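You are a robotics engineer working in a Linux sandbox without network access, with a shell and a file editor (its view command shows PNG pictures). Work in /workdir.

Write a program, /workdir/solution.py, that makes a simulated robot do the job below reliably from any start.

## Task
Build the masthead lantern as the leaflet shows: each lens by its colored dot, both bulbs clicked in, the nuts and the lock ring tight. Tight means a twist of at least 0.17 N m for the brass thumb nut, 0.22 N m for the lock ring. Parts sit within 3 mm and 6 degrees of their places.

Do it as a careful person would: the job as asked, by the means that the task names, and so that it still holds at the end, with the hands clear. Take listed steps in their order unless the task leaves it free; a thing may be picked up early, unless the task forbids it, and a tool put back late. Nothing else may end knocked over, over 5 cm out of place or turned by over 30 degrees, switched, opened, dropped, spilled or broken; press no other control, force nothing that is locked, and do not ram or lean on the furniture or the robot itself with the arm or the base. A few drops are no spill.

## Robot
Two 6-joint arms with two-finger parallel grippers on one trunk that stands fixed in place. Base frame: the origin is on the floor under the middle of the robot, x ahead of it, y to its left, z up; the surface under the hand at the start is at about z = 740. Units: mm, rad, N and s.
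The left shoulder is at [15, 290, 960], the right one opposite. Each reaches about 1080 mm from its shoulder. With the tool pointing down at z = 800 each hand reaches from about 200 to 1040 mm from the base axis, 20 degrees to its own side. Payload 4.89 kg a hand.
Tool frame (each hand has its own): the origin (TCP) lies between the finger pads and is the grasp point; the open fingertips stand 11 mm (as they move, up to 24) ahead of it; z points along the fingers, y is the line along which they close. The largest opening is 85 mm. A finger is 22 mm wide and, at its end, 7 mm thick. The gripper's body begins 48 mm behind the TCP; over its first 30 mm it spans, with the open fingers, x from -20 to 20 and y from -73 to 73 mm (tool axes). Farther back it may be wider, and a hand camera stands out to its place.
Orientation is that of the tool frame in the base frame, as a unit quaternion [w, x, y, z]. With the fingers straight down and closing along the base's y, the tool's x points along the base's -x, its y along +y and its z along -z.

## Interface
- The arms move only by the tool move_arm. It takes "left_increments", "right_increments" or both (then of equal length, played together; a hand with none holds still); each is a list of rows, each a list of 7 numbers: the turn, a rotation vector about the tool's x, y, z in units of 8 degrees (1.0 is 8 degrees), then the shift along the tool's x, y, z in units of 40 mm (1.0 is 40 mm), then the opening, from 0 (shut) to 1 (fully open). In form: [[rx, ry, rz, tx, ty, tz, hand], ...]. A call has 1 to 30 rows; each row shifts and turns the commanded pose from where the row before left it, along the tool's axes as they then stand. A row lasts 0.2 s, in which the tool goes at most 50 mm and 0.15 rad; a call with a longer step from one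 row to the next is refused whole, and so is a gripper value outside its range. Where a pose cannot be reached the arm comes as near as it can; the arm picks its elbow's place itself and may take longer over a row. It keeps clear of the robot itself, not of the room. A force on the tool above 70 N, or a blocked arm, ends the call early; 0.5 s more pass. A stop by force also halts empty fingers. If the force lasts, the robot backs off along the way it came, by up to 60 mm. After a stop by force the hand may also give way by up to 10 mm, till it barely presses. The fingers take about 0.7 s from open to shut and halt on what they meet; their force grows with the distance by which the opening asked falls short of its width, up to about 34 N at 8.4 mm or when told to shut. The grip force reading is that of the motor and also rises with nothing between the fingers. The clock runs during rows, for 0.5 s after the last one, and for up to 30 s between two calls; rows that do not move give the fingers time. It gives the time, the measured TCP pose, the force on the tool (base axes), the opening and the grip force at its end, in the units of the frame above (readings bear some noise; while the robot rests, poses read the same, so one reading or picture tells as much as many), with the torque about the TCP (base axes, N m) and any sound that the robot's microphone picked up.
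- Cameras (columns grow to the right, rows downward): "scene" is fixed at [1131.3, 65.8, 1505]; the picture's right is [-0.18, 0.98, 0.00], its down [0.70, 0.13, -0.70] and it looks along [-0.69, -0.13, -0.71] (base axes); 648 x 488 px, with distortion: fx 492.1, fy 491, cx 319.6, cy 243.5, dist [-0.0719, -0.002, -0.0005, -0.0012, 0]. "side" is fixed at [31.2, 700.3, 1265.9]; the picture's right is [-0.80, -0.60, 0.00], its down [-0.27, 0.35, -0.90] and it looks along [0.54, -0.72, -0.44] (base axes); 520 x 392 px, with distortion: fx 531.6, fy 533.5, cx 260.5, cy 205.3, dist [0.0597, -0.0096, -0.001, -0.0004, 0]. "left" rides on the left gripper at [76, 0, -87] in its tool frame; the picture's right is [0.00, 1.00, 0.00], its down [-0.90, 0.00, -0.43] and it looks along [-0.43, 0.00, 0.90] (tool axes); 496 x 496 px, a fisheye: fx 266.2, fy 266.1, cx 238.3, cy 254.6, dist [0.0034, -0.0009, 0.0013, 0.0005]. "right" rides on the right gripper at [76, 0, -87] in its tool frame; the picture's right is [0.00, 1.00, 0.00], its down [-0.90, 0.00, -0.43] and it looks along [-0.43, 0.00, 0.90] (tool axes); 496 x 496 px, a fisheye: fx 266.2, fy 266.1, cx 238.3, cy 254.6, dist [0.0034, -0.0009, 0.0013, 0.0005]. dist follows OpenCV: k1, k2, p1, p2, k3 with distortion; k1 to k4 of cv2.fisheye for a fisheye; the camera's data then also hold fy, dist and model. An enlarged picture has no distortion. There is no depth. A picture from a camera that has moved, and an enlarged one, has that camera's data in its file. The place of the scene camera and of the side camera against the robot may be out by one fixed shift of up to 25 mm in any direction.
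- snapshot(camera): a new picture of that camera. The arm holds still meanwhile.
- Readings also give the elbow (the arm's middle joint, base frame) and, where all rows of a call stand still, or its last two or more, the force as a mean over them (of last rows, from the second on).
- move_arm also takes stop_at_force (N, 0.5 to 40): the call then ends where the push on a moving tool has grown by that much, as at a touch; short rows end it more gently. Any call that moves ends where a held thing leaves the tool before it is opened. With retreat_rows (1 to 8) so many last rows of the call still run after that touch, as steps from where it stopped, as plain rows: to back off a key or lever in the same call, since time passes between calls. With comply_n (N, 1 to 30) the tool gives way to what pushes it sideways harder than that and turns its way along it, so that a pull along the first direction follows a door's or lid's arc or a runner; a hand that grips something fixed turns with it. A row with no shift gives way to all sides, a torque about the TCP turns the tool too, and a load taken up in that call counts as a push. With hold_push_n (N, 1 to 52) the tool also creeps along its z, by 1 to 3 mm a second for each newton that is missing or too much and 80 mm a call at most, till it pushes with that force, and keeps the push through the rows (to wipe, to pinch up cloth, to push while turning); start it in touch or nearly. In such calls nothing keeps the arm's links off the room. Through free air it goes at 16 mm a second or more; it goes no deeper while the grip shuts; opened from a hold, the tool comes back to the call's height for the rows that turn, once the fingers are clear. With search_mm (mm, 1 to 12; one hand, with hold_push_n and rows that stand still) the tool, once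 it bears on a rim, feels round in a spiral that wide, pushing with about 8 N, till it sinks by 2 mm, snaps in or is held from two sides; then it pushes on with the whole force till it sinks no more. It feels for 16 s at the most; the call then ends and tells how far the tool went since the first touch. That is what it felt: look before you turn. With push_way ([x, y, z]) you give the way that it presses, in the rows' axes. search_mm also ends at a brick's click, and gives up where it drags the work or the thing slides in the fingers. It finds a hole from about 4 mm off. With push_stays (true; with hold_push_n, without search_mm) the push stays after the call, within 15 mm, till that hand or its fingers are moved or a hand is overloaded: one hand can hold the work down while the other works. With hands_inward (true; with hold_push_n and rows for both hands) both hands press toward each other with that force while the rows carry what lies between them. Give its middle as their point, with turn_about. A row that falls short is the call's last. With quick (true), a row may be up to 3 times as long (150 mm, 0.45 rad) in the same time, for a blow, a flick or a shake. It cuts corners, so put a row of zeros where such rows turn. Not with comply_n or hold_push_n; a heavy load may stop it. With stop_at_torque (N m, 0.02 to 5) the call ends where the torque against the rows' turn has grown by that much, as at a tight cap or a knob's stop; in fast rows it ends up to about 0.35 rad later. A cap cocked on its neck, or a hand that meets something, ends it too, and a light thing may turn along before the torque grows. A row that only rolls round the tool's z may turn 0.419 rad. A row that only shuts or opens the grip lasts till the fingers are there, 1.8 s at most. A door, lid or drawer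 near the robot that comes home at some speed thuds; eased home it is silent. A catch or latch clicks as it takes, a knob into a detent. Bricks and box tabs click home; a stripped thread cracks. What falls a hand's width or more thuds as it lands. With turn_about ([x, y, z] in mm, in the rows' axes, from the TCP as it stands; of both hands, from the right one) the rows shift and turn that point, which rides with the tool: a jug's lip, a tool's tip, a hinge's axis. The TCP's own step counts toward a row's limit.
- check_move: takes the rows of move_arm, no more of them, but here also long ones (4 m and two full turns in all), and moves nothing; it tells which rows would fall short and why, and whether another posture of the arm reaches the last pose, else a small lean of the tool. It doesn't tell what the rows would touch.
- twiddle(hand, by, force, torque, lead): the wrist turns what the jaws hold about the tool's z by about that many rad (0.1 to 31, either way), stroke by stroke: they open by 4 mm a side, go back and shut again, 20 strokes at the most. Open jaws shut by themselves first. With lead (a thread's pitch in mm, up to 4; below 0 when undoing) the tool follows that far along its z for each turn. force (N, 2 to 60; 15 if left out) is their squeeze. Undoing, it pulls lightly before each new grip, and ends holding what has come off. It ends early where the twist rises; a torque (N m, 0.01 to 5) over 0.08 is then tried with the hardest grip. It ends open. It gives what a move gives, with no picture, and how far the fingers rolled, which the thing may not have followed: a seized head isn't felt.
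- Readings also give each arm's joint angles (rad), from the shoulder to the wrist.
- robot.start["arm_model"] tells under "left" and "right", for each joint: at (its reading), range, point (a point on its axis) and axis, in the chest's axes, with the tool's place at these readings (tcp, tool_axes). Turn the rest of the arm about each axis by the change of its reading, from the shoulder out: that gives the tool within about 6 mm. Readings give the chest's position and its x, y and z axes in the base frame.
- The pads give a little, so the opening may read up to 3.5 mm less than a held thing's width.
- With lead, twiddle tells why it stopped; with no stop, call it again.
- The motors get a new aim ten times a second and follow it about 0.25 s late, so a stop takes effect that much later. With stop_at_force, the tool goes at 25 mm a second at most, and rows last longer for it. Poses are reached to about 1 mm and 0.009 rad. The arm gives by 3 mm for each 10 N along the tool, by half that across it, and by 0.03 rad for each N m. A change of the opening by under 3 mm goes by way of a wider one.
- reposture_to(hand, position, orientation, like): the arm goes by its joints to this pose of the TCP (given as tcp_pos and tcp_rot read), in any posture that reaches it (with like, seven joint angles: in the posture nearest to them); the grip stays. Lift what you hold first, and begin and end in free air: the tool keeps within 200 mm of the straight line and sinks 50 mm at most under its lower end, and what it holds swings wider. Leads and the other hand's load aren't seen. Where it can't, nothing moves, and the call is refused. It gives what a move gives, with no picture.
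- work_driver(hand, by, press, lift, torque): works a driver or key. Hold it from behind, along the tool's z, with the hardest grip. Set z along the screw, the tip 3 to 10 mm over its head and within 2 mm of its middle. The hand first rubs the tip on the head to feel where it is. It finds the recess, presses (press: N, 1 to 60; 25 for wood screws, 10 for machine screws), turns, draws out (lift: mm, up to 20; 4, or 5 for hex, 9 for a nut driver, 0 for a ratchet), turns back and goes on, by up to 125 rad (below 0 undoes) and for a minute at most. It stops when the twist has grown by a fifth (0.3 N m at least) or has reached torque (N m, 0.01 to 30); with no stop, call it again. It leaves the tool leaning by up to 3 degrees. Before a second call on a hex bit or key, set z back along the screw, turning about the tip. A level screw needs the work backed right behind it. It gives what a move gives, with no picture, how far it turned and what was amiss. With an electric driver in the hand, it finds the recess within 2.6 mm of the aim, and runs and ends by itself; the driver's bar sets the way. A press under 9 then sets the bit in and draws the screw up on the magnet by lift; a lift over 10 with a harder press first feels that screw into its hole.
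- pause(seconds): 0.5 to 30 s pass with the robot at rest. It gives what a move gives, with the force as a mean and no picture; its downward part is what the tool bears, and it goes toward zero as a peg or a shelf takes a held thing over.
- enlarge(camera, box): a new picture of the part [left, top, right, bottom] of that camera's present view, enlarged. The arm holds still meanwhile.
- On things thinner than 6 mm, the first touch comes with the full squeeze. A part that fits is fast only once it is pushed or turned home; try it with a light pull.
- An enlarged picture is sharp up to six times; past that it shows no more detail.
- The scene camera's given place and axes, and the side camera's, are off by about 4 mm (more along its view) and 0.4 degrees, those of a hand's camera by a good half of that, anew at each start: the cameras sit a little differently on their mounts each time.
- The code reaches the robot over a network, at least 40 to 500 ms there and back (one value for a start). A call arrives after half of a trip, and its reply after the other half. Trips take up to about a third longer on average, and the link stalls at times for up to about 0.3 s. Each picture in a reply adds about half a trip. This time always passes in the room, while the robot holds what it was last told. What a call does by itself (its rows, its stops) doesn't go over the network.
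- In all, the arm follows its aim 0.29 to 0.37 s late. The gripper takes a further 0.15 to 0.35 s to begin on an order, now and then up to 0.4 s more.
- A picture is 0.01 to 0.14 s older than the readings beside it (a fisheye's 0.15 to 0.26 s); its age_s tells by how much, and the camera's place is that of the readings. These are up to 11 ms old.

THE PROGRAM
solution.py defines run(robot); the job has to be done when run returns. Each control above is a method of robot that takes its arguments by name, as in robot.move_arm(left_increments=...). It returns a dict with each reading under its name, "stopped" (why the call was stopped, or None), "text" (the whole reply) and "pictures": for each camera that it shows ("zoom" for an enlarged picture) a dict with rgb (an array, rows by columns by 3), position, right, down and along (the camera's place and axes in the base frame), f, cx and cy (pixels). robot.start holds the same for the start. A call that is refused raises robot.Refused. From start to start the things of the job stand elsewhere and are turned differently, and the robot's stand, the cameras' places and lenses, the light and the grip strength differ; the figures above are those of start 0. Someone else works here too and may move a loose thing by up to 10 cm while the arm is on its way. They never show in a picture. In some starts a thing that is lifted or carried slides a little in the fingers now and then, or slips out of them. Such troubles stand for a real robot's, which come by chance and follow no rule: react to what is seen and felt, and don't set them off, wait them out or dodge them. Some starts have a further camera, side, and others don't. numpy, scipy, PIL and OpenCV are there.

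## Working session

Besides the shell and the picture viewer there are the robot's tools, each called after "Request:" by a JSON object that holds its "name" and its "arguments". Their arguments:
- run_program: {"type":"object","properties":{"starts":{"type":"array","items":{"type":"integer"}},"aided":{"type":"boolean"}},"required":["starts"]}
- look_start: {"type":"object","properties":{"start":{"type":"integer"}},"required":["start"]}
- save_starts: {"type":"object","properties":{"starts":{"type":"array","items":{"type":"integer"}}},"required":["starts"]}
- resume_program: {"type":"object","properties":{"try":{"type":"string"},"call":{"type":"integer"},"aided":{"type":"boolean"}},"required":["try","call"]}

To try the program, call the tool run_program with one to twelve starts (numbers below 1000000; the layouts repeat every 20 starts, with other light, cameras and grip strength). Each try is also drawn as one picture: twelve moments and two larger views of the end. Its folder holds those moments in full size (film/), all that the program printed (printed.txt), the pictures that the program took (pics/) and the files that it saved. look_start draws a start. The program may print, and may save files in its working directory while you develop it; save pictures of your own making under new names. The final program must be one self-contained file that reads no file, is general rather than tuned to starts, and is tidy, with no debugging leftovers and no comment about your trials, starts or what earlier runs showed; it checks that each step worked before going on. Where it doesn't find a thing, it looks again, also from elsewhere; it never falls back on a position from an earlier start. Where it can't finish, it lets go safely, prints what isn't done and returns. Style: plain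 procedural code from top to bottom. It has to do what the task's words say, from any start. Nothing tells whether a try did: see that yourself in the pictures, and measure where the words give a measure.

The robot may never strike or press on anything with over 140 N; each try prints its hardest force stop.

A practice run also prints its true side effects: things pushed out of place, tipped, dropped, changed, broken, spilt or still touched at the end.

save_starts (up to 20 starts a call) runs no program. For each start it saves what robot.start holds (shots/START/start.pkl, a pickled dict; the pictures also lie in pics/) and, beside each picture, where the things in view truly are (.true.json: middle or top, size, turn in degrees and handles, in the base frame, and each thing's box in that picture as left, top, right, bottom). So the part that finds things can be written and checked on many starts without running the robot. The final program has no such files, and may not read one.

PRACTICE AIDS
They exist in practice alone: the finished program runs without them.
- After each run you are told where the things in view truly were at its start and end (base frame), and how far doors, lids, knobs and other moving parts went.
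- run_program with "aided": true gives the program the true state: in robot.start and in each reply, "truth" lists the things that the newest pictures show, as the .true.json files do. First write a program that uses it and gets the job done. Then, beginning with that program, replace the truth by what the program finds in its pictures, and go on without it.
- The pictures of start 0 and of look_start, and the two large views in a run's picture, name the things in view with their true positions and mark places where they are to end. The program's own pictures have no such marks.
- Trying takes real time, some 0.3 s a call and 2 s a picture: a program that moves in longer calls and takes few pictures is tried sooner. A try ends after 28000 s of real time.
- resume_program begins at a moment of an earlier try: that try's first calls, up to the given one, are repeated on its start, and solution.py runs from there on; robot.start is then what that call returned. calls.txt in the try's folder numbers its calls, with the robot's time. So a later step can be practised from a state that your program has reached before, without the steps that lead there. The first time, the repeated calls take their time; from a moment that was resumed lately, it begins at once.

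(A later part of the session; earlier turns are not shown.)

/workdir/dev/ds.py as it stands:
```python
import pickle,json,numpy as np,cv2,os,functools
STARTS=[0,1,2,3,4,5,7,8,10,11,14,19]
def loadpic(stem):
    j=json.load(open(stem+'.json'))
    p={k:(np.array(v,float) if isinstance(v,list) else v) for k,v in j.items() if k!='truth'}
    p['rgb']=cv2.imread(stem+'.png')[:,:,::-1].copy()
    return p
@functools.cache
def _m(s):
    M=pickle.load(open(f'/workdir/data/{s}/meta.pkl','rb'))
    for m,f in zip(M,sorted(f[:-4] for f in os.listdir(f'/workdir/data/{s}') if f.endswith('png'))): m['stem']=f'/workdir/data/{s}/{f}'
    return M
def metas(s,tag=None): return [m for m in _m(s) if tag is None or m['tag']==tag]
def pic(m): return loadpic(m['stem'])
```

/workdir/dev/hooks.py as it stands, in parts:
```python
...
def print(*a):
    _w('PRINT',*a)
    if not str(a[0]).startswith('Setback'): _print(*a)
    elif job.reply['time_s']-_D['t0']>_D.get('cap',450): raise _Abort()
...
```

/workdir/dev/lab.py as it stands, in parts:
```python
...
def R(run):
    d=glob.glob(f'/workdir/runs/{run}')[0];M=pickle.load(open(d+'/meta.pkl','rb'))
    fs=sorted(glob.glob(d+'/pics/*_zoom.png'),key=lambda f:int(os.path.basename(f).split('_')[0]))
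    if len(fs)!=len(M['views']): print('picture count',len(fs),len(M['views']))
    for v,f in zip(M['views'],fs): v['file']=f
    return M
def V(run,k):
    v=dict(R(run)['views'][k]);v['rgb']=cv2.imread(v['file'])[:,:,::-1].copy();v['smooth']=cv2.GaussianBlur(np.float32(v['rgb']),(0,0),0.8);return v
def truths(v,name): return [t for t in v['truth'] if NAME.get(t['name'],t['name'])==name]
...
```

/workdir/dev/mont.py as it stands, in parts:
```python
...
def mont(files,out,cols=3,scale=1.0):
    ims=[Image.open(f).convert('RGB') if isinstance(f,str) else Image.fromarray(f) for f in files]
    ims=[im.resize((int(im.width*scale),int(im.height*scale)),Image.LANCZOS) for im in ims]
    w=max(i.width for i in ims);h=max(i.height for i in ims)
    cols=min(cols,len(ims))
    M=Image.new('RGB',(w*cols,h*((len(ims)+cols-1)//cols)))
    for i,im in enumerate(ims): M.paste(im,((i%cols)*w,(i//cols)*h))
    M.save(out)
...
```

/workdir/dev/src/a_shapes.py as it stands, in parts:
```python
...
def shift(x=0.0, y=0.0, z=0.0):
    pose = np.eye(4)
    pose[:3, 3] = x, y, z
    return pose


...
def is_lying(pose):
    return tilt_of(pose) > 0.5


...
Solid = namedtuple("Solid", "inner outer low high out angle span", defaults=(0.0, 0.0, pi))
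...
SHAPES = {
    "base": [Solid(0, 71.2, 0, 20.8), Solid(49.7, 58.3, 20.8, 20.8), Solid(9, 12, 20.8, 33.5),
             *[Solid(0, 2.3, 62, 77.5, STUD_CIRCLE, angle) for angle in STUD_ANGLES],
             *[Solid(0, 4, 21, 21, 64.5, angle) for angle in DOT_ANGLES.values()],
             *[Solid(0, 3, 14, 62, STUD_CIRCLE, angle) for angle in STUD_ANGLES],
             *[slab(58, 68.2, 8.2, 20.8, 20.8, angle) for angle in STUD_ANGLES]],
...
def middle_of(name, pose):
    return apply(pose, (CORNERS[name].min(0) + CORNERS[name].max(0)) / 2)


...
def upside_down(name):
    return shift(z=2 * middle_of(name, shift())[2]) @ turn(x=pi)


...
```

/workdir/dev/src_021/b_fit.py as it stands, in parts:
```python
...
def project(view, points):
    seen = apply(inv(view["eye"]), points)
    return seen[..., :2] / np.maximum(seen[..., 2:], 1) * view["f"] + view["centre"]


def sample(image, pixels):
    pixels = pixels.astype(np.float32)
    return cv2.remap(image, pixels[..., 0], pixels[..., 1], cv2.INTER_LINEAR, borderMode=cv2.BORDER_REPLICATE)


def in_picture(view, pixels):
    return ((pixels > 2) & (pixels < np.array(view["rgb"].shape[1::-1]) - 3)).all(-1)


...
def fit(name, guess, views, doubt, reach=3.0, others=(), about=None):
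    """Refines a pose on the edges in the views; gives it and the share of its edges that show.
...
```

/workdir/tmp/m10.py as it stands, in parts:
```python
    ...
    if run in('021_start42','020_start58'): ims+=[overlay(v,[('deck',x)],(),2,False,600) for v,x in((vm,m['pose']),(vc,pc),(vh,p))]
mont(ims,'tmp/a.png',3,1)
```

```bash
cd /workdir && for s in 61 70; do echo == $s; grep -nE 'STOP|MOVED lantern leaflet' runs/022_start$s/log.txt | grep -v -E 'torque|sank|FORCE|force on the tool changed' | cut -c1-220 | tail; tail -8 runs/022_start$s/log.txt | cut -c1-200; done; ./py - <<'P'
import json,glob
for s in range(20):
    T=json.load(open(glob.glob(f'shots/{s}/pics/*scene*.true.json')[0]))
    T=T if isinstance(T,list) else T.get('things',T)
    print(s,[(t['centre'],t['size'],t['yaw']) for t in T if 'leaflet' in t['name']])
P
```

```text
== 61
621:488 t955 line_up/travel/move l [516.9 373.5 877. ] y53.7 F [0.4, 0.1, -0.1] Mz -0.02 w 0.0 STOP stopped in row 11 (left hand): the held thing left the tool; the commanded pose is now the measured one ['heard: thud']
665:506 t986 line_up/travel/move l [531.5 378.7 869.1] y21.0 F [-0.2, -0.2, 0.4] Mz -0.03 w 0.0 STOP stopped in row 8 (left hand): the held thing left the tool; the commanded pose is now the measured one 
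1051:729 t1445 put_down/travel/move l [433.7 164.2 874.9] y-28.9 F [0.1, -0.4, -0.4] Mz 0.01 w 0.0 STOP stopped in row 15 (left hand): the held thing left the tool; the commanded pose is now the measured one ['heard: thu
1450 t3348 look_down/travel/move l [887.  327.4 923.6] y-0.3 F [-1.4, -0.4, 1.8] Mz -0.01 w 58.8  
1452   VIEW 351 fetch/find/look_down
     SIGHT dome 1 0.15 [821. 329.] err [396.3 303.2   3.9] tilt 90.0/180
1454   VIEW 352 fetch/find
     SIGHT dome 1 0.15 [830. 245.] err [404.6 219.2   3.9] tilt 90.0/180 | 0.14 [832. 218.] err [407.  192.1   3.9] tilt 90.0/180 | 0.13 [822. 330.] err [396.7 303.5   3.9] tilt 90.0/180
PRINT Setback: no dome was found.
PRINT ABORTED at step 13
END t 3351.3 cpu 105
== 70
1308:765 t1945 tighten r [443.5  87.2 845. ] y70.0 F [0.3, 0.3, 0.9] Mz 0.0 w 15.0 STOP the grip shut on nothing ['fingers rolled: 0.0', 'strokes: 0']
1517 t3754 look_down/travel/move r [ 868.8 -134.1  926. ] y0.2 F [-1.0, 0.3, 2.3] Mz 0.09 w 67.2  
1519   VIEW 380 fetch/find/look_down
     SIGHT dome 1 0.12 [ 797. -132.] err [204.2   6.1   3.9] tilt 90.0/180
1521   VIEW 381 fetch/find
     SIGHT dome 1 0.14 [ 798. -131.] err [204.6   6.9   3.9] tilt 90.0/180 | 0.13 [ 820. -137.] err [227.    1.2   3.9] tilt 90.0/180
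PRINT Setback: no dome was found.
PRINT ABORTED at step 13
END t 3756.4 cpu 134
0 []
1 []
2 []
3 []
4 []
5 []
6 []
7 []
8 []
9 []
10 []
11 []
12 []
13 []
14 []
15 []
16 []
17 []
18 []
19 []
```

View /workdir/runs/022_start61/film.png

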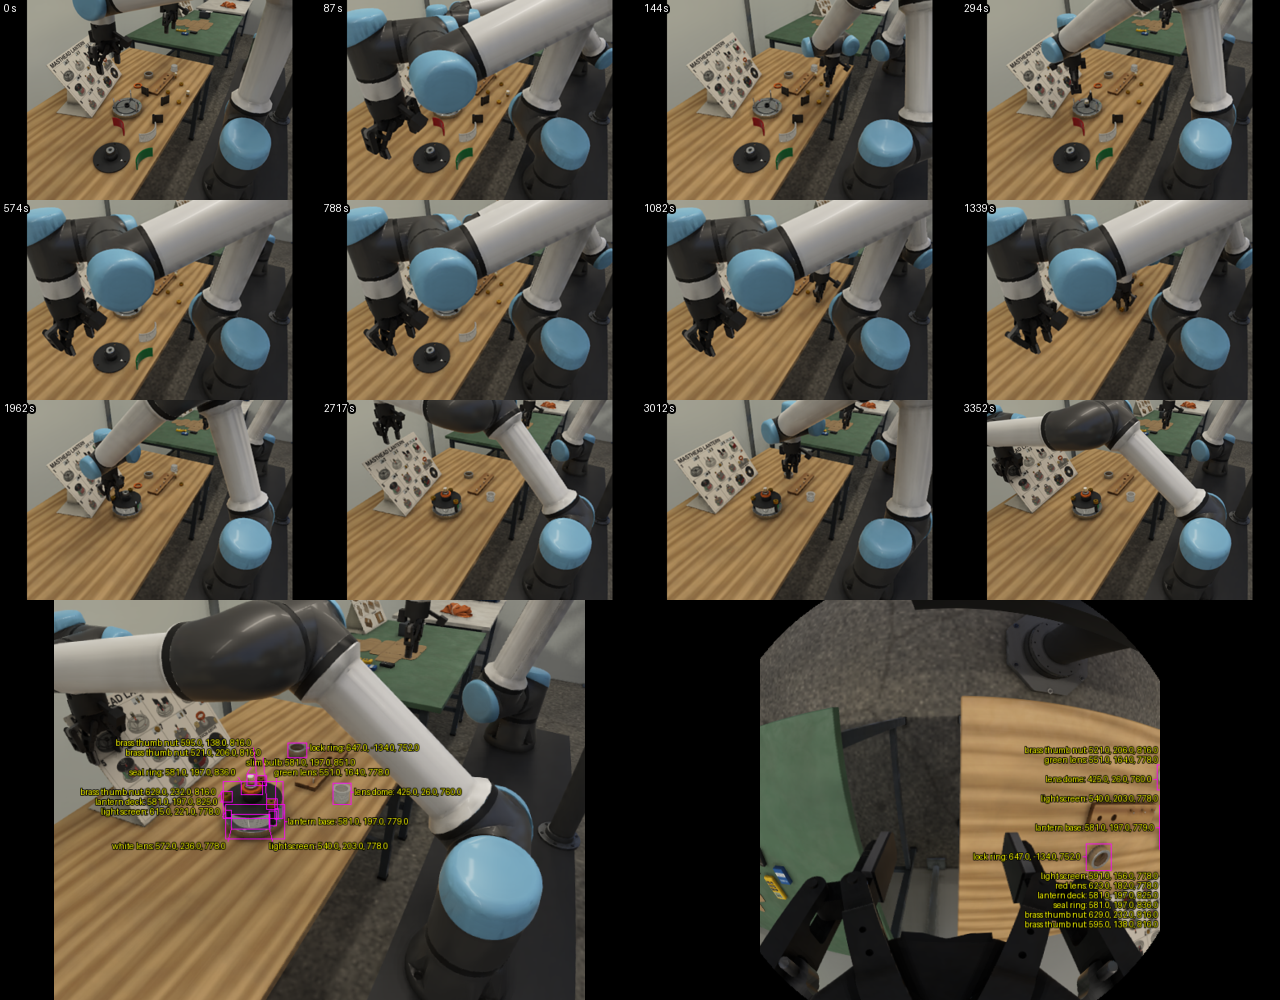

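```bash
cd /workdir && ./py - <<'P'
from lab import *
seen={}
for d in sorted(glob.glob('runs/02[01]_*')):
    s=int(d.split('start')[1]); seen.setdefault(s%20,os.path.basename(d))
ims=[]
for l,run in sorted(seen.items()):
    M=R(run);xs=np.arange(200,1100,2.);ys=np.arange(-600,900,2.)
    X,Y=np.meshgrid(xs,ys,indexing='ij');out=np.zeros((*X.shape,3),np.uint8);best=np.full(X.shape,1e9)
    for k in range(8):
        v=V(run,k);px=project(v,np.stack([X,Y,0*X+740],-1));d=np.hypot(X-v['aim'][0],Y-v['aim'][1])+1e9*~in_picture(v,px)
        m=d<best;out[m]=sample(v['rgb'],px)[m];best=np.minimum(best,d)
    for x in (600,700,800,900): cv2.line(out,(0,(x-200)//2),(750,(x-200)//2),(0,255,255),1)
    cv2.putText(out,str(l),(5,30),0,1,(255,255,255),2)
    ims.append(out[:400])
rows=[np.hstack(ims[i:i+4]) for i in range(0,20,4)]
cv2.imwrite('tmp/a.png',cv2.resize(np.vstack(rows),None,fx=.62,fy=.62,interpolation=cv2.INTER_AREA)[:,:,::-1])
P
```

```text
(no output)
```

View /workdir/tmp/a.png

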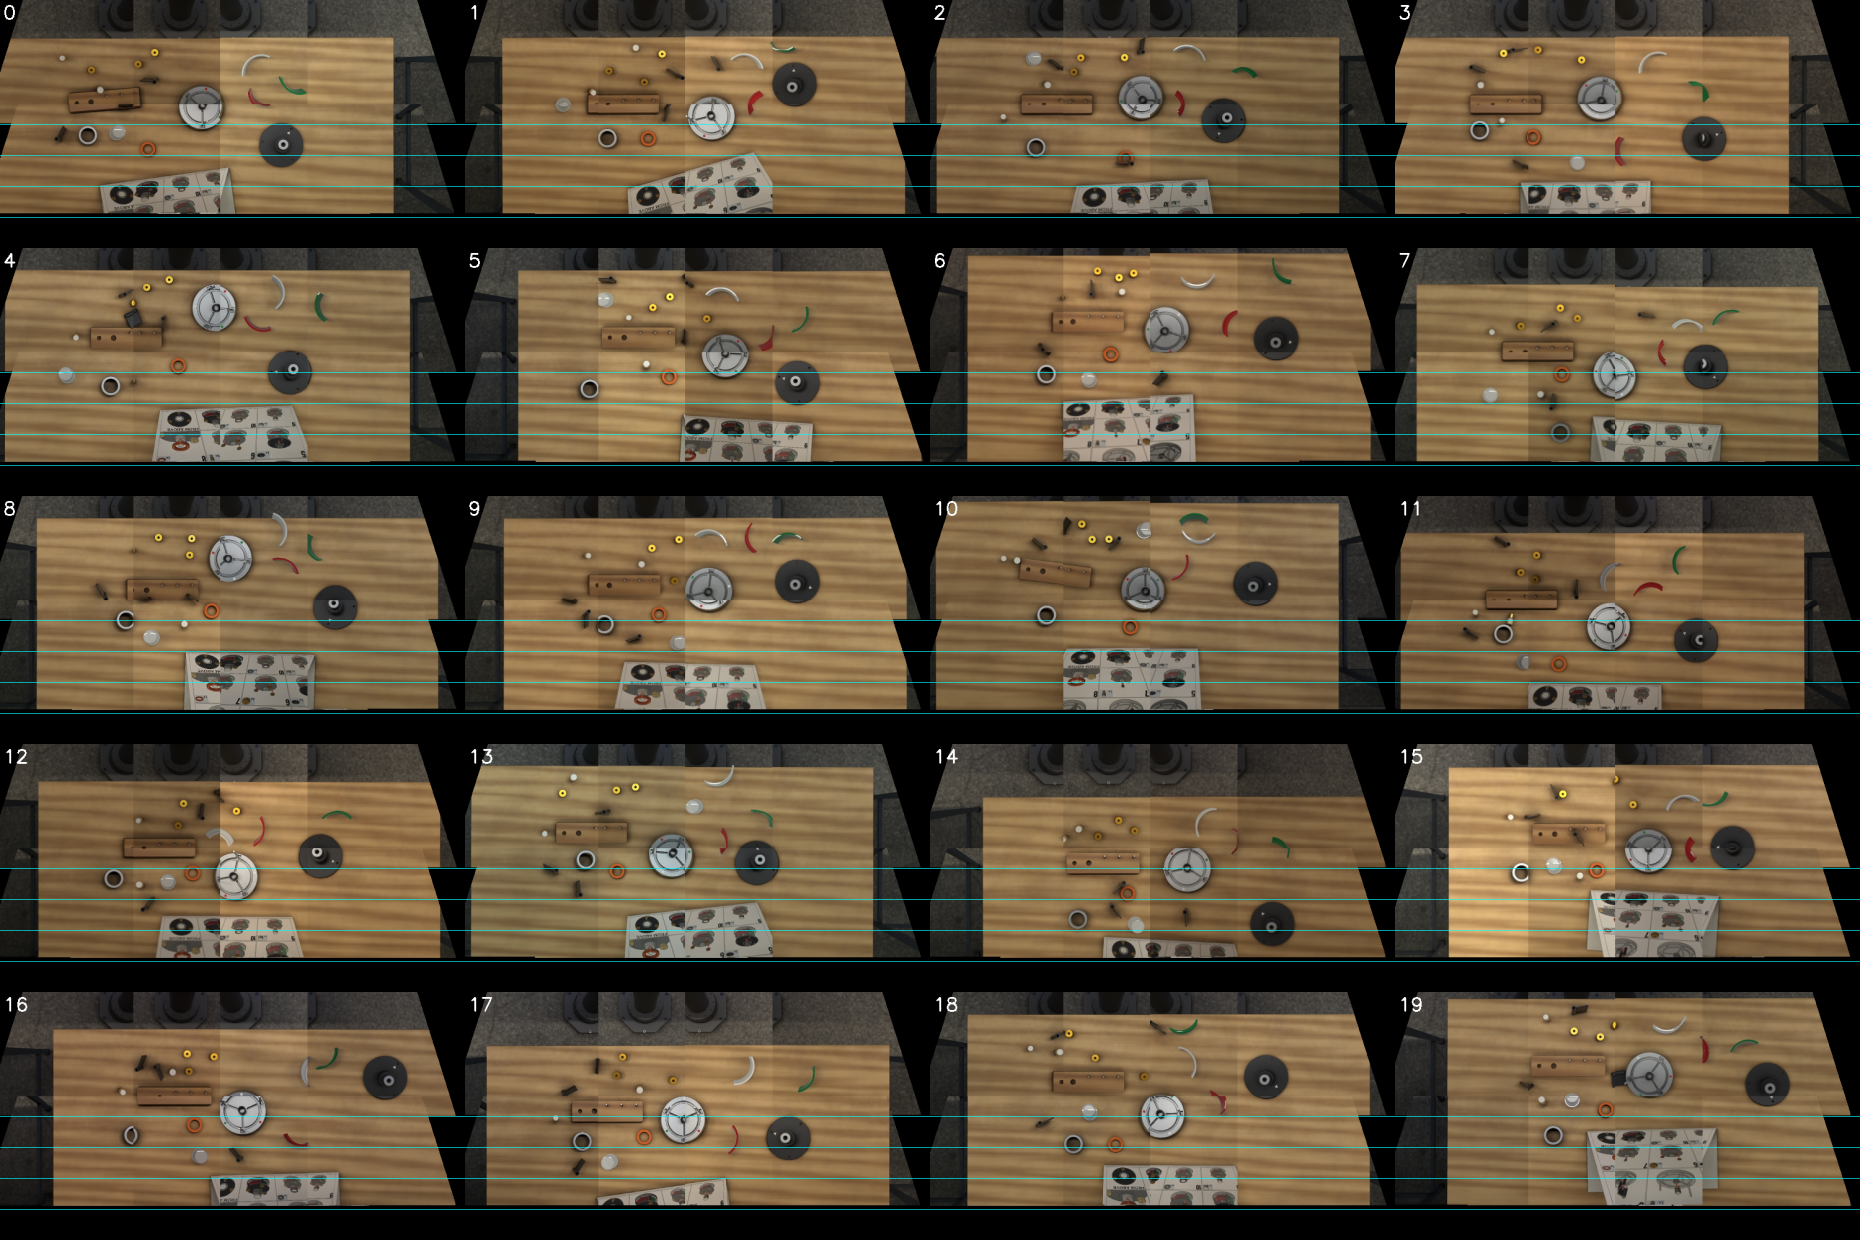

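```bash
cd /workdir && ./py - <<'P'
from lab import *
a=cv2.imread('shots/0/pics/'+[f for f in os.listdir('shots/0/pics') if f.endswith('side.png')][0]);b=cv2.imread('shots/0/pics/'+[f for f in os.listdir('shots/0/pics') if f.endswith('scene.png')][0])
cv2.imwrite('tmp/a.png',np.hstack([np.pad(a,((0,96),(0,0),(0,0))),b]))
P
```

```text
(no output)
```

View /workdir/tmp/a.png

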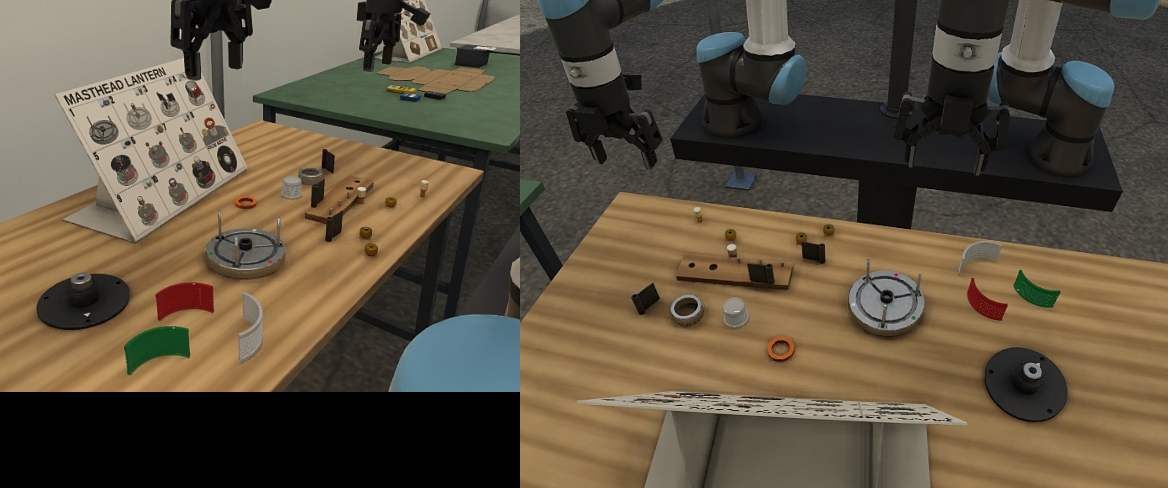

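```bash
cd /workdir && ./py - <<'P'
from lab import *
S=pickle.load(open('shots/0/start.pkl','rb'))['pictures']
def ray(c,u,v):
    p=S[c];K=np.array([[p['f'],0,p['cx']],[0,p['fy'],p['cy']],[0,0,1]])
    x,y=cv2.undistortPoints(np.array([[[u,v]]],float),K,np.array(p['dist']))[0,0]
    d=x*np.array(p['right'])+y*np.array(p['down'])+np.array(p['along']);return np.array(p['position']),d/norm(d)
def tri(*r):
    A=sum(np.eye(3)-np.outer(d,d) for o,d in r);b=sum((np.eye(3)-np.outer(d,d))@o for o,d in r);return np.linalg.solve(A,b)
print(tri(ray('side',54,95),ray('scene',966-520,424)),tri(ray('side',135,240),ray('scene',926-520,404)),tri(ray('side',246,169),ray('scene',668-520,392)))
P
```

```text
[ 895.08  157.64 1017.1 ] [746.13 138.17 761.07] [ 805.39 -280.41  756.7 ]
```

```bash
cd /workdir && for f in runs/01[2-9]*/log.txt runs/02*/log.txt; do awk -v f=$(basename $(dirname $f)) '/held thing left/{print f, $1,$2,$3,$4,$5,$6,$7,$8; n=40; k=0; next} n>0{n--; if(/MOVED/&&k<3){print "      " $0;k++}}' $f; done | sed -E 's/ +/ /g; s/\.0//g' | cut -c1-120
```

```text
016_start23 280 t528 line_up/travel/move l [454. 66.9 890.7] y-0.3
 MOVED brass thumb nut [361, -135, 762] -146 -> [400, -51, 748] -121 0
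016_start26 329 t608 line_up/travel/move l [437.2 83.6 883.5] y-15.3
 MOVED brass thumb nut [296, 8, 764] 65 -> [346, 38, 748] 70 0
020_start46 426 t866 line_up/travel/move l [382.8 106.2 878.4] y-24.4
 MOVED brass thumb nut [296, 9, 763] 65 -> [306, -81, 752] 87 90
 MOVED brass thumb nut [306, -81, 752] 87 -> [305, -100, 752] -93 90
020_start52 325 t682 line_up/travel/move l [477.9 132.2 870.9] y-27.1
 MOVED light screen [369, 104, 779] -138 -> [421, 118, 764] -172 0
020_start53 173 t274 line_up/travel/move r [ 593.9 -231.3 868.9]
 MOVED light screen [609, -322, 779] 64 -> [621, -282, 744] 78 90
021_start41 439 t1070 line_up/travel/move l [493.2 93.5 870.4] y0.3
 MOVED brass thumb nut [464, -22, 763] 83 -> [464, -25, 748] -58 0
021_start52 156 t257 line_up/travel/move l [428.2 120.8 871.1] y3.9
 MOVED light screen [368, 105, 779] -138 -> [430, 125, 744] 126 90
 MOVED white lens [488, 109, 764] 167 -> [531, 158, 764] 165 0
021_start69 322 t562 line_up/travel/move l [466.3 412. 856.9] y-16.7
 MOVED lantern deck [474, 471, 777] 156 -> [474, 472, 763] 150 0
022_start47 482 t1017 line_up/travel/move l [568.4 353.6 858.1] y-5.8
 MOVED lantern deck [578, 405, 776] 130 -> [575, 404, 763] 121 0
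022_start60 891 t2046 hand_over/release/set_opening r [ 480.3 -165.6 913.2]
 MOVED brass thumb nut [480, -146, 911] 12 -> [335, -352, 752] -114 90
 MOVED brass thumb nut [335, -352, 752] -114 -> [-374, -745, 16] 40 95
 MOVED brass thumb nut [-374, -745, 16] 40 -> [-514, -765, 8] -75 2
022_start61 488 t955 line_up/travel/move l [516.9 373.5 877. ]
 MOVED lantern deck [474, 463, 778] -87 -> [489, 432, 763] -70 0
022_start61 506 t986 line_up/travel/move l [531.5 378.7 869.1] y21
 MOVED lantern deck [489, 432, 777] -70 -> [483, 429, 763] -67 0
022_start61 729 t1445 put_down/travel/move l [433.7 164.2 874.9] y-28.9
 MOVED brass thumb nut [481, 0, 911] 12 -> [394, 126, 751] 104 39
 MOVED brass thumb nut [394, 126, 751] 104 -> [401, 129, 748] 120 0
022_start63 786 t1460 hand_over/release/set_opening r [ 478. -148.4 914.7]
 MOVED brass thumb nut [478, -130, 912] -169 -> [333, -153, 752] 136 81
 MOVED brass thumb nut [333, -153, 752] 136 -> [804, 201, 17] 98 148
 MOVED brass thumb nut [804, 201, 17] 98 -> [1092, 174, 12] -1 90
```

```bash
cd /workdir && W=180 ./lg 022_start60 10 'servo/move|travel|VIEW|SIGHT|FIT pick_up' | head -64; ./py - <<'P'
from lab import *
for run in ('022_start60','022_start61','022_start63','020_start46'):
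    M=R(run)
    for f in M['fits']:
        if f['name']=='nut' and is_lying(f['pose']) and (len(f['views'])==1 or 'hand_over' in f['by']):
            v=M['views'][f['views'][-1]];t=min(truths(v,'nut'),key=lambda t:norm(middle_of('nut',f['pose'])-t['centre']))
            print(run,f['views'],f['by'],'q%.2f'%f['q'],middle_of('nut',f['pose'])-t['centre'],'axis',round(np.degrees(np.arctan2(f['pose'][1,2],f['pose'][0,2]))),t['yaw'],t['tilt'],{k:t[k] for k in t if k in('size','up','axis')})
print(t)
P
```

```text
STEP 10 nut t 1523.7 cpu 54
647 t1547 fetch/pick_up r [393.9 -24.9 828.] y83.8 w 34.3 
648 t1550 close_on/approach r [394. -25.3 768.] y83.4 w 34.3 
650 t1554 pick_up/close_on/set_opening r [394. -24.2 767.2] y83.4 w 23.4 
651 t1555 fetch/pick_up r [393.7 -24.4 782.2] y83.4 w 23.4 
653 t1565 fetch/hand_over l [478.1 -94. 965.4] y-90.5 w 34.6 
 FIT fetch/hand_over nut q0.71 [479.1 -149.8 903.6] y90.0 d [0. 1.5 -0.6] err [0. 2.8 -0.7] tilt 45.3/136
658 t1571 close_on/approach l [481.3 -124.6 929.3] y-90.1 w 34.6 
661 t1576 hand_over/close_on/set_opening l [478.8 -126. 927.3] y-90.1 w 15.0 
662 t1578 hand_over/close_on/set_opening l [478.9 -126. 927.3] y-90.1 w 34.3 
663 t1580 hand_over/close_on l [478.8 -97.2 955.5] y-90.1 w 34.3 
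664 t1581 fetch/hand_over l [477.5 -12. 1038.5] y-89.9 w 34.3 
PRINT Setback: the fingers did not close on the nut.
667 t1592 put_down r [394.4 -24. 778.5] y83.7 w 23.4 
668 t1597 put_down/press r [394.5 -23.7 767.5] y83.7 F [0.0, 0.2, 0.7] w 23.4 
669 t1600 put_down/press r [394.5 -23.7 767.4] y83.7 F [-1.0, -0.5, 2.9] w 23.4 
670 t1601 put_down/release/set_opening r [394.8 -23.8 766.3] y83.1 w 34.4 
671 t1603 put_down/release r [394.3 -24.3 802.1] y83.1 w 34.4 
681 t1621 fetch/pick_up r [394.5 -24.5 827.4] y81.9 w 34.4 
682 t1625 close_on/approach r [396.2 -23.5 769.4] y81.9 w 34.4 
686 t1630 pick_up/close_on/set_opening r [395.3 -24.2 766.5] y81.9 w 23.2 
687 t1632 fetch/pick_up r [394.8 -25.1 781.6] y81.9 w 23.2 
689 t1642 fetch/hand_over l [483.1 -93.9 963.] y-89.9 w 34.3 
 FIT fetch/hand_over nut q0.72 [481.2 -148.4 903.9] y90.1 d [0.2 1.9 -0.2] err [0.2 2.4 -0.6] tilt 47.1/135
694 t1648 close_on/approach l [479.7 -119.2 928.8] y-90.0 w 34.3 
701 t1658 hand_over/close_on/set_opening l [481.3 -124.2 927.3] y-90.1 w 15.2 
702 t1660 hand_over/close_on/set_opening l [481.2 -124.5 926.3] y-90.1 w 34.4 
703 t1662 hand_over/close_on l [481. -95.1 952.2] y-90.1 w 34.4 
704 t1664 fetch/hand_over l [481.4 -8.2 1034.2] y-90.0 w 34.4 
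PRINT Setback: the fingers did not close on the nut.
707 t1674 put_down r [396.6 -24.3 778.5] y81.8 w 23.2 
708 t1680 put_down/press r [396.7 -23.7 767.] y81.8 F [-1.4, -1.1, 3.3] w 23.2 
709 t1681 put_down/release/set_opening r [396.8 -24. 765.8] y81.8 w 34.5 
710 t1684 put_down/release r [397. -23.8 801.4] y81.8 w 34.5 
722 t1703 fetch/pick_up r [396. -26.6 827.5] y81.1 w 34.5 
723 t1706 close_on/approach r [397.4 -24.4 771.2] y80.6 w 34.5 
726 t1711 pick_up/close_on/set_opening r [396.7 -25.3 768.] y80.6 w 23.4 
727 t1713 fetch/pick_up r [396.7 -25.3 783.5] y80.6 w 23.4 
729 t1722 fetch/hand_over l [476.6 -92.9 959.9] y-90.2 w 34.4 
 FIT fetch/hand_over nut q0.72 [478.5 -147.3 904.4] y94.5 d [0.1 3.7 -1.] err [0.5 2.6 -0.2] tilt 47.5/134
734 t1728 close_on/approach l [478.1 -120. 930.2] y-89.9 w 34.4 
738 t1734 hand_over/close_on/set_opening l [478. -121.7 926.9] y-89.8 w 15.8 
739 t1737 hand_over/close_on/set_opening l [478.1 -122.7 926.2] y-89.8 w 34.4 
740 t1739 hand_over/close_on l [477.6 -92.5 954.6] y-89.8 w 34.4 
741 t1741 fetch/hand_over l [477.1 -3.8 1036.] y-89.8 w 34.4 
PRINT Setback: the fingers did not close on the nut.
744 t1751 put_down r [397.4 -25.3 779.1] y80.9 w 23.4 
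745 t1756 put_down/press r [398.4 -25. 768.1] y80.9 F [-0.7, -0.4, 2.6] w 23.4 
746 t1758 put_down/release/set_opening r [398.2 -25. 767.1] y81.1 w 34.4 
747 t1760 put_down/release r [397.9 -25.7 802.5] y80.9 w 34.4 
759 t1779 fetch/pick_up r [398. -25.6 828.9] y81.8 w 34.4 
760 t1783 close_on/approach r [399.5 -26.2 772.8] y81.2 w 34.4 
763 t1787 pick_up/close_on/set_opening r [398.1 -25. 767.9] y81.2 w 23.2 
764 t1789 fetch/pick_up r [398.2 -25. 783.4] y81.2 w 23.2 
766 t1798 fetch/hand_over l [479.7 -92.5 964.4] y-90.2 w 34.4 
 FIT fetch/hand_over nut q0.72 [480.1 -147.4 905.3] y93.1 d [0. 3.1 -0.6] err [0.1 2.4 -0.2] tilt 46.9/134
771 t1805 close_on/approach l [478.4 -120. 929.5] y-90.2 w 34.4 
776 t1812 hand_over/close_on/set_opening l [480.1 -123. 929.1] y-90.2 w 15.3 
777 t1814 hand_over/close_on/set_opening l [480.2 -123.9 927.8] y-90.1 w 34.5 
778 t1816 hand_over/close_on l [479.1 -95.5 955.] y-90.1 w 34.5 
779 t1818 fetch/hand_over l [480. -6.3 1035.9] y-90.0 w 34.5 
PRINT Setback: the fingers did not close on the nut.
782 t1828 put_down r [398.1 -25. 778.7] y81.9 w 23.2 
783 t1833 put_down/press r [398. -24.7 768.] y81.9 F [0.6, -0.3, 2.9] w 23.2 
022_start60 [141] pick_up/measure q0.59 [ 0.49  1.02 -0.86] axis 83 -5.0 90 {'size': [24.0, 24.0, 16.0]}
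022_start60 [142, 143] fetch/hand_over q0.71 [ 0.    2.82 -0.69] axis 91 12.0 136 {'size': [24.0, 24.0, 16.0]}
022_start60 [146] pick_up/measure q0.58 [ 0.59  0.89 -0.86] axis 82 -6.0 90 {'size': [24.0, 24.0, 16.0]}
022_start60 [147, 148] fetch/hand_over q0.72 [ 0.18  2.38 -0.59] axis 90 11.0 135 {'size': [24.0, 24.0, 16.0]}
022_start60 [152] pick_up/measure q0.59 [1.02 0.09 0.92] axis 81 -8.0 90 {'size': [24.0, 24.0, 16.0]}
022_start60 [153, 154] fetch/hand_over q0.72 [ 0.51  2.59 -0.17] axis 90 11.0 134 {'size': [24.0, 24.0, 16.0]}
022_start60 [158] pick_up/measure q0.58 [0.21 0.29 0.63] axis 82 -8.0 90 {'size': [24.0, 24.0, 16.0]}
022_start60 [159, 160] fetch/hand_over q0.72 [ 0.07  2.4  -0.16] axis 90 11.0 134 {'size': [24.0, 24.0, 16.0]}
022_start60 [164] pick_up/measure q0.59 [ 0.42 -0.14 -0.86] axis 79 -9.0 90 {'size': [24.0, 24.0, 16.0]}
022_start60 [165, 166] fetch/hand_over q0.73 [0.52 2.34 0.17] axis 90 11.0 135 {'size': [24.0, 24.0, 16.0]}
022_start60 [170] pick_up/measure q0.58 [ 1.39  0.49 -0.86] axis 78 -11.0 90 {'size': [24.0, 24.0, 16.0]}
022_start60 [171, 172] fetch/hand_over q0.72 [0.44 2.52 0.09] axis 91 12.0 135 {'size': [24.0, 24.0, 16.0]}
022_start60 [175] pick_up/measure q0.59 [ 0.8   0.37 -0.86] axis 76 -11.0 90 {'size': [24.0, 24.0, 16.0]}
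022_start60 [176, 177] fetch/hand_over q0.71 [-0.56  2.97 -0.65] axis 91 12.0 135 {'size': [24.0, 24.0, 16.0]}
022_start61 [125] pick_up/measure q0.59 [ 0.72  0.82 -0.86] axis 88 -1.0 90 {'size': [24.0, 24.0, 16.0]}
022_start61 [126, 127] fetch/hand_over q0.72 [-0.12  3.16 -0.36] axis 91 29.0 135 {'size': [24.0, 24.0, 16.0]}
022_start61 [130] pick_up/measure q0.58 [-0.32 -0.08 -0.86] axis 89 -2.0 90 {'size': [24.0, 24.0, 16.0]}
022_start61 [131, 132] fetch/hand_over q0.71 [ 0.34  2.63 -0.93] axis 89 16.0 135 {'size': [24.0, 24.0, 16.0]}
022_start61 [135] pick_up/measure q0.57 [-0.07 -0.45  0.53] axis 89 -2.0 90 {'size': [24.0, 24.0, 16.0]}
022_start61 [136, 137] fetch/hand_over q0.73 [-0.31  2.58 -1.12] axis 90 15.0 134 {'size': [24.0, 24.0, 16.0]}
022_start61 [140] pick_up/measure q0.57 [ 0.78  0.44 -0.86] axis 88 -1.0 90 {'size': [24.0, 24.0, 16.0]}
022_start61 [141, 142] fetch/hand_over q0.71 [ 0.07  3.38 -0.44] axis 91 11.0 135 {'size': [24.0, 24.0, 16.0]}
022_start61 [145] pick_up/measure q0.56 [ 0.96  0.04 -0.86] axis 86 -2.0 90 {'size': [24.0, 24.0, 16.0]}
022_start61 [146, 147] fetch/hand_over q0.70 [-0.35  1.21 -1.45] axis 91 11.0 135 {'size': [24.0, 24.0, 16.0]}
022_start63 [104] pick_up/measure q0.63 [-0.12  1.15 -0.86] axis 90 -180.0 90 {'size': [24.0, 24.0, 16.0]}
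022_start63 [105, 106] fetch/hand_over q0.71 [ 0.18  3.35 -0.53] axis 89 -179.0 135 {'size': [24.0, 24.0, 16.0]}
022_start63 [109] pick_up/measure q0.57 [ 0.45  0.89 -0.86] axis 89 -180.0 90 {'size': [24.0, 24.0, 16.0]}
022_start63 [110, 111] fetch/hand_over q0.70 [ 0.2   1.42 -0.89] axis 90 -170.0 134 {'size': [24.0, 24.0, 16.0]}
022_start63 [114] pick_up/measure q0.61 [ 0.2   0.31 -0.86] axis 89 180.0 90 {'size': [24.0, 24.0, 16.0]}
022_start63 [115, 116] fetch/hand_over q0.70 [-0.15  2.25 -0.32] axis 89 -169.0 135 {'size': [24.0, 24.0, 16.0]}
022_start63 [119] pick_up/measure q0.61 [-0.06  0.57 -0.86] axis 89 179.0 90 {'size': [24.0, 24.0, 16.0]}
022_start63 [120, 121] fetch/hand_over q0.72 [ 0.23  1.93 -0.76] axis 90 -169.0 135 {'size': [24.0, 24.0, 16.0]}
022_start63 [124] pick_up/measure q0.57 [ 0.25  0.33 -0.86] axis 88 179.0 90 {'size': [24.0, 24.0, 16.0]}
022_start63 [125, 126] fetch/hand_over q0.75 [ 0.21  2.6  -0.34] axis 90 -168.0 135 {'size': [24.0, 24.0, 16.0]}
022_start63 [129] pick_up/measure q0.57 [ 0.52  0.36 -0.86] axis 88 179.0 90 {'size': [24.0, 24.0, 16.0]}
022_start63 [130, 131] fetch/hand_over q0.71 [ 0.17  2.18 -0.26] axis 90 -168.0 135 {'size': [24.0, 24.0, 16.0]}
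022_start63 [134] pick_up/measure q0.57 [-0.04 -0.15 -0.86] axis 88 178.0 90 {'size': [24.0, 24.0, 16.0]}
022_start63 [135, 136] fetch/hand_over q0.74 [-0.33  2.77 -0.19] axis 90 -169.0 135 {'size': [24.0, 24.0, 16.0]}
022_start63 [139] pick_up/measure q0.60 [ 0.67  0.31 -0.86] axis 88 178.0 90 {'size': [24.0, 24.0, 16.0]}
022_start63 [140, 141] fetch/hand_over q0.70 [-0.08  1.98 -0.7 ] axis 90 -169.0 135 {'size': [24.0, 24.0, 16.0]}
022_start63 [144] pick_up/measure q0.56 [ 0.89  0.35 -0.86] axis 87 178.0 90 {'size': [24.0, 24.0, 16.0]}
022_start63 [145, 146] fetch/hand_over q0.69 [ 0.08  1.94 -0.33] axis 89 -170.0 135 {'size': [24.0, 24.0, 16.0]}
020_start46 [110] pick_up/measure q0.51 [-0.01  0.71  4.18] axis -4 -93.0 90 {'size': [24.0, 24.0, 16.0]}
020_start46 [111, 112] fetch/hand_over q0.67 [ 0.1  -4.06  2.23] axis -89 128.0 46 {'size': [24.0, 24.0, 16.0]}
020_start46 [115] pick_up/measure q0.59 [ 0.38  0.26 -0.86] axis -4 86.0 90 {'size': [24.0, 24.0, 16.0]}
020_start46 [116, 117] fetch/hand_over q0.78 [-0.35  2.02  0.03] axis -90 70.0 45 {'size': [24.0, 24.0, 16.0]}
{'name': 'brass thumb nut', 'centre': [480.0, -41.0, 911.0], 'size': [24.0, 24.0, 16.0], 'yaw': 70.0, 'tilt': 45, 'foot_top_z': [895.0, 927.0]}
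```

```bash
cd /workdir && ./py - <<'P'
from lab import *
ims=[]
for run,ks in (('022_start47',(109,110,111,113,114,115)),('022_start60',(140,141,142,143)),('020_start46',(109,110,111,112,114,115,116,117))):
    for k in ks:
        v=V(run,k);t=min(truths(v,'nut'),key=lambda t:norm(v['aim']-t['centre']))
        c=project(v,np.array(t['centre'],float));r=int(22*v['f']/norm(v['eye'][:3,3]-t['centre']))
        im=cv2.resize(cv2.getRectSubPix(v['rgb'],(2*r,2*r),(float(c[0]),float(c[1]))),(300,300),interpolation=cv2.INTER_CUBIC)
        cv2.putText(im,f"{k} t{t['tilt']}",(5,25),0,.8,(255,255,255),2);ims.append(im)
mont(ims,'tmp/a.png',6,1)
P
```

```text
(no output)
```

View /workdir/tmp/a.png

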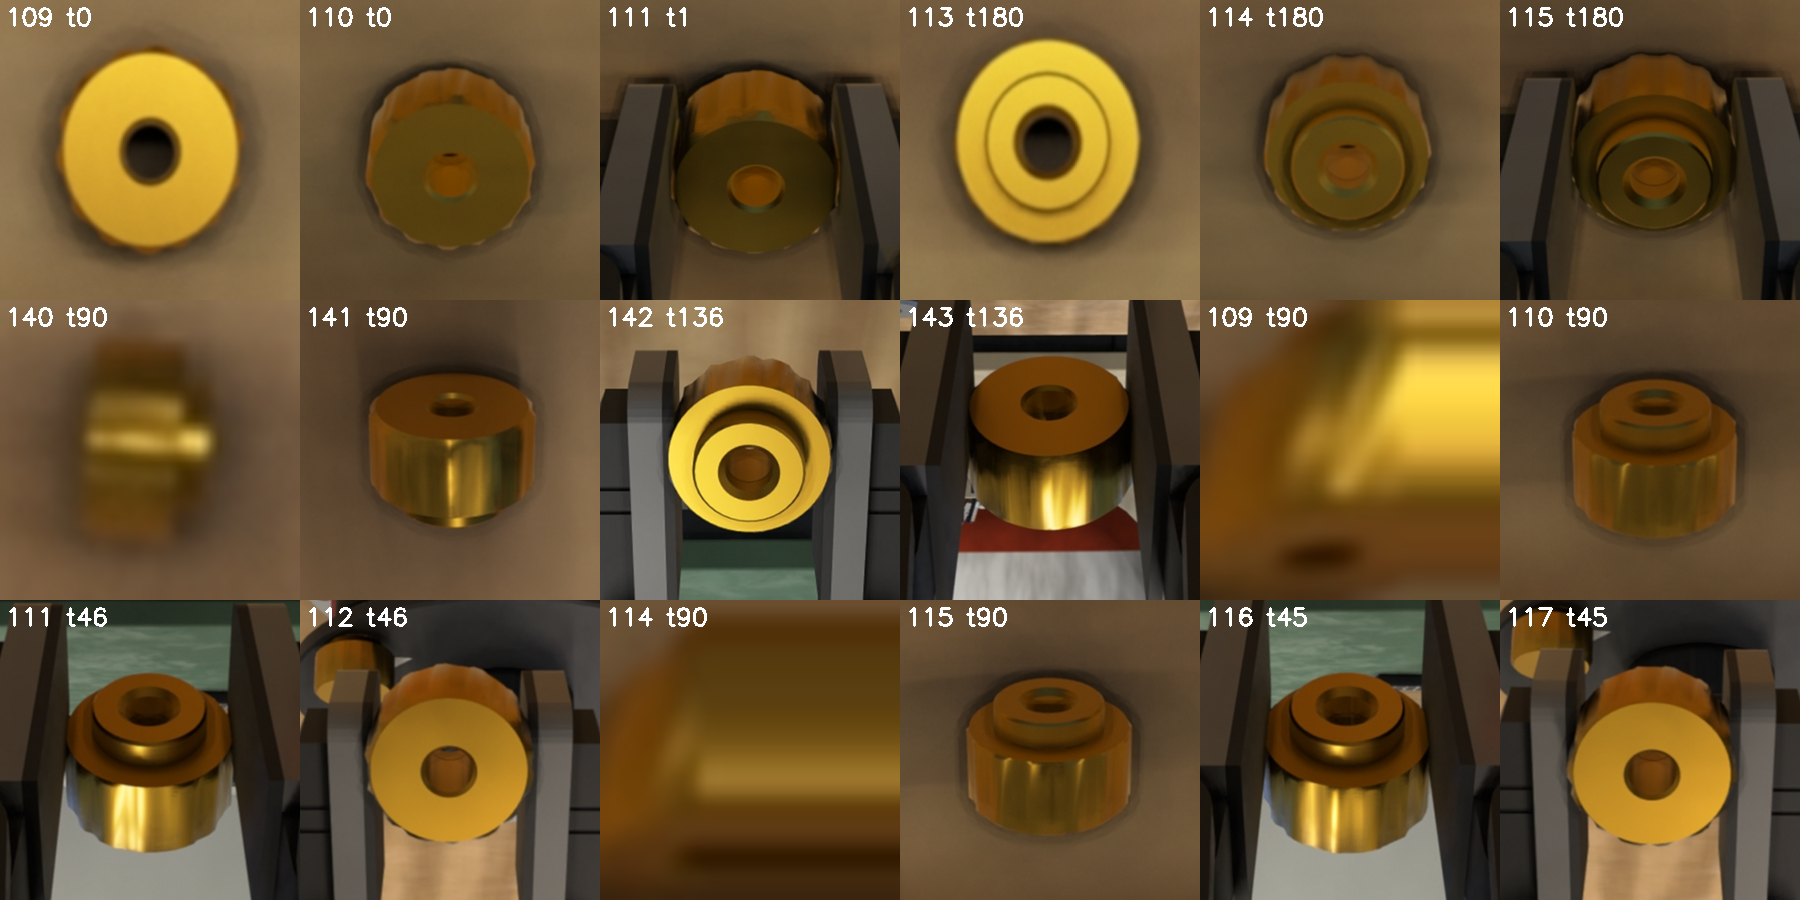

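```bash
cd /workdir && ./py - <<'P'
from lab import *
import itertools
cases=[]
for run,k in (('022_start47',110),('022_start47',111),('022_start47',113),('022_start47',114),('022_start47',115),('022_start60',141),('022_start60',142),('022_start60',143),('020_start46',115),('020_start46',116),('020_start46',117)):
    v=V(run,k);t=min(truths(v,'nut'),key=lambda t:norm(v['aim']-t['centre']))
    F=[f for f in R(run)['fits'] if k in f['views']][-1];T=F['pose']
    if run=='022_start60' or t['tilt']>170: T=T@upside_down('nut')
    T=shift(*(t['centre']-middle_of('nut',T)))@T
    cases.append((v,T))
def score(p):
    SHAPES['nut']=[Solid(p[0],p[1],p[2],16),Solid(p[3],p[4],p[5],p[2])]
    return np.array([fit('nut',T,[v],[.03,.03,.03,2,2,.5],2)[1] for v,T in cases])
p=[3.85,11.2,4,4,7.3,0]
for it in range(2):
  for i in range(6):
    r=[(score(p[:i]+[p[i]+d]+p[i+1:]).mean(),p[i]+d) for d in (-.6,-.3,-.15,0,.15,.3,.6,1)]
    p[i]=max(r)[1]
  print(np.round(p,2),score(p))
ims=[]
for run in ('022_start61','022_start70','022_start73'):
    n=0
    for v in R(run)['views']:
        T=truths(v,'dome') if v['truth'] else []
        if v['done']==13 and T and norm((v['aim']-T[0]['centre'])[:2])<60 and n<6:
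            v=V(run,v['k']);t=T[0];n+=1
            c=project(v,np.array(t['centre'],float));r=int(42*v['f']/norm(v['eye'][:3,3]-t['centre']))
            im=cv2.resize(cv2.getRectSubPix(v['rgb'],(2*r,2*r),(float(c[0]),float(c[1]))),(260,260),interpolation=cv2.INTER_CUBIC)
            cv2.putText(im,f"{run[-2:]} {v['k']} t{t['tilt']}",(5,25),0,.8,(255,255,255),2);ims.append(im)
mont(ims,'tmp/a.png',6,1)
P
```

```text
[ 3.85 11.35  4.15  4.3   7.6   0.  ] [0.76 0.88 0.86 0.7  0.87 0.72 0.9  0.94 0.74 0.85 0.88]
[ 3.85 11.35  4.    4.3   7.6   0.  ] [0.76 0.87 0.86 0.7  0.86 0.73 0.9  0.95 0.75 0.85 0.88]
```

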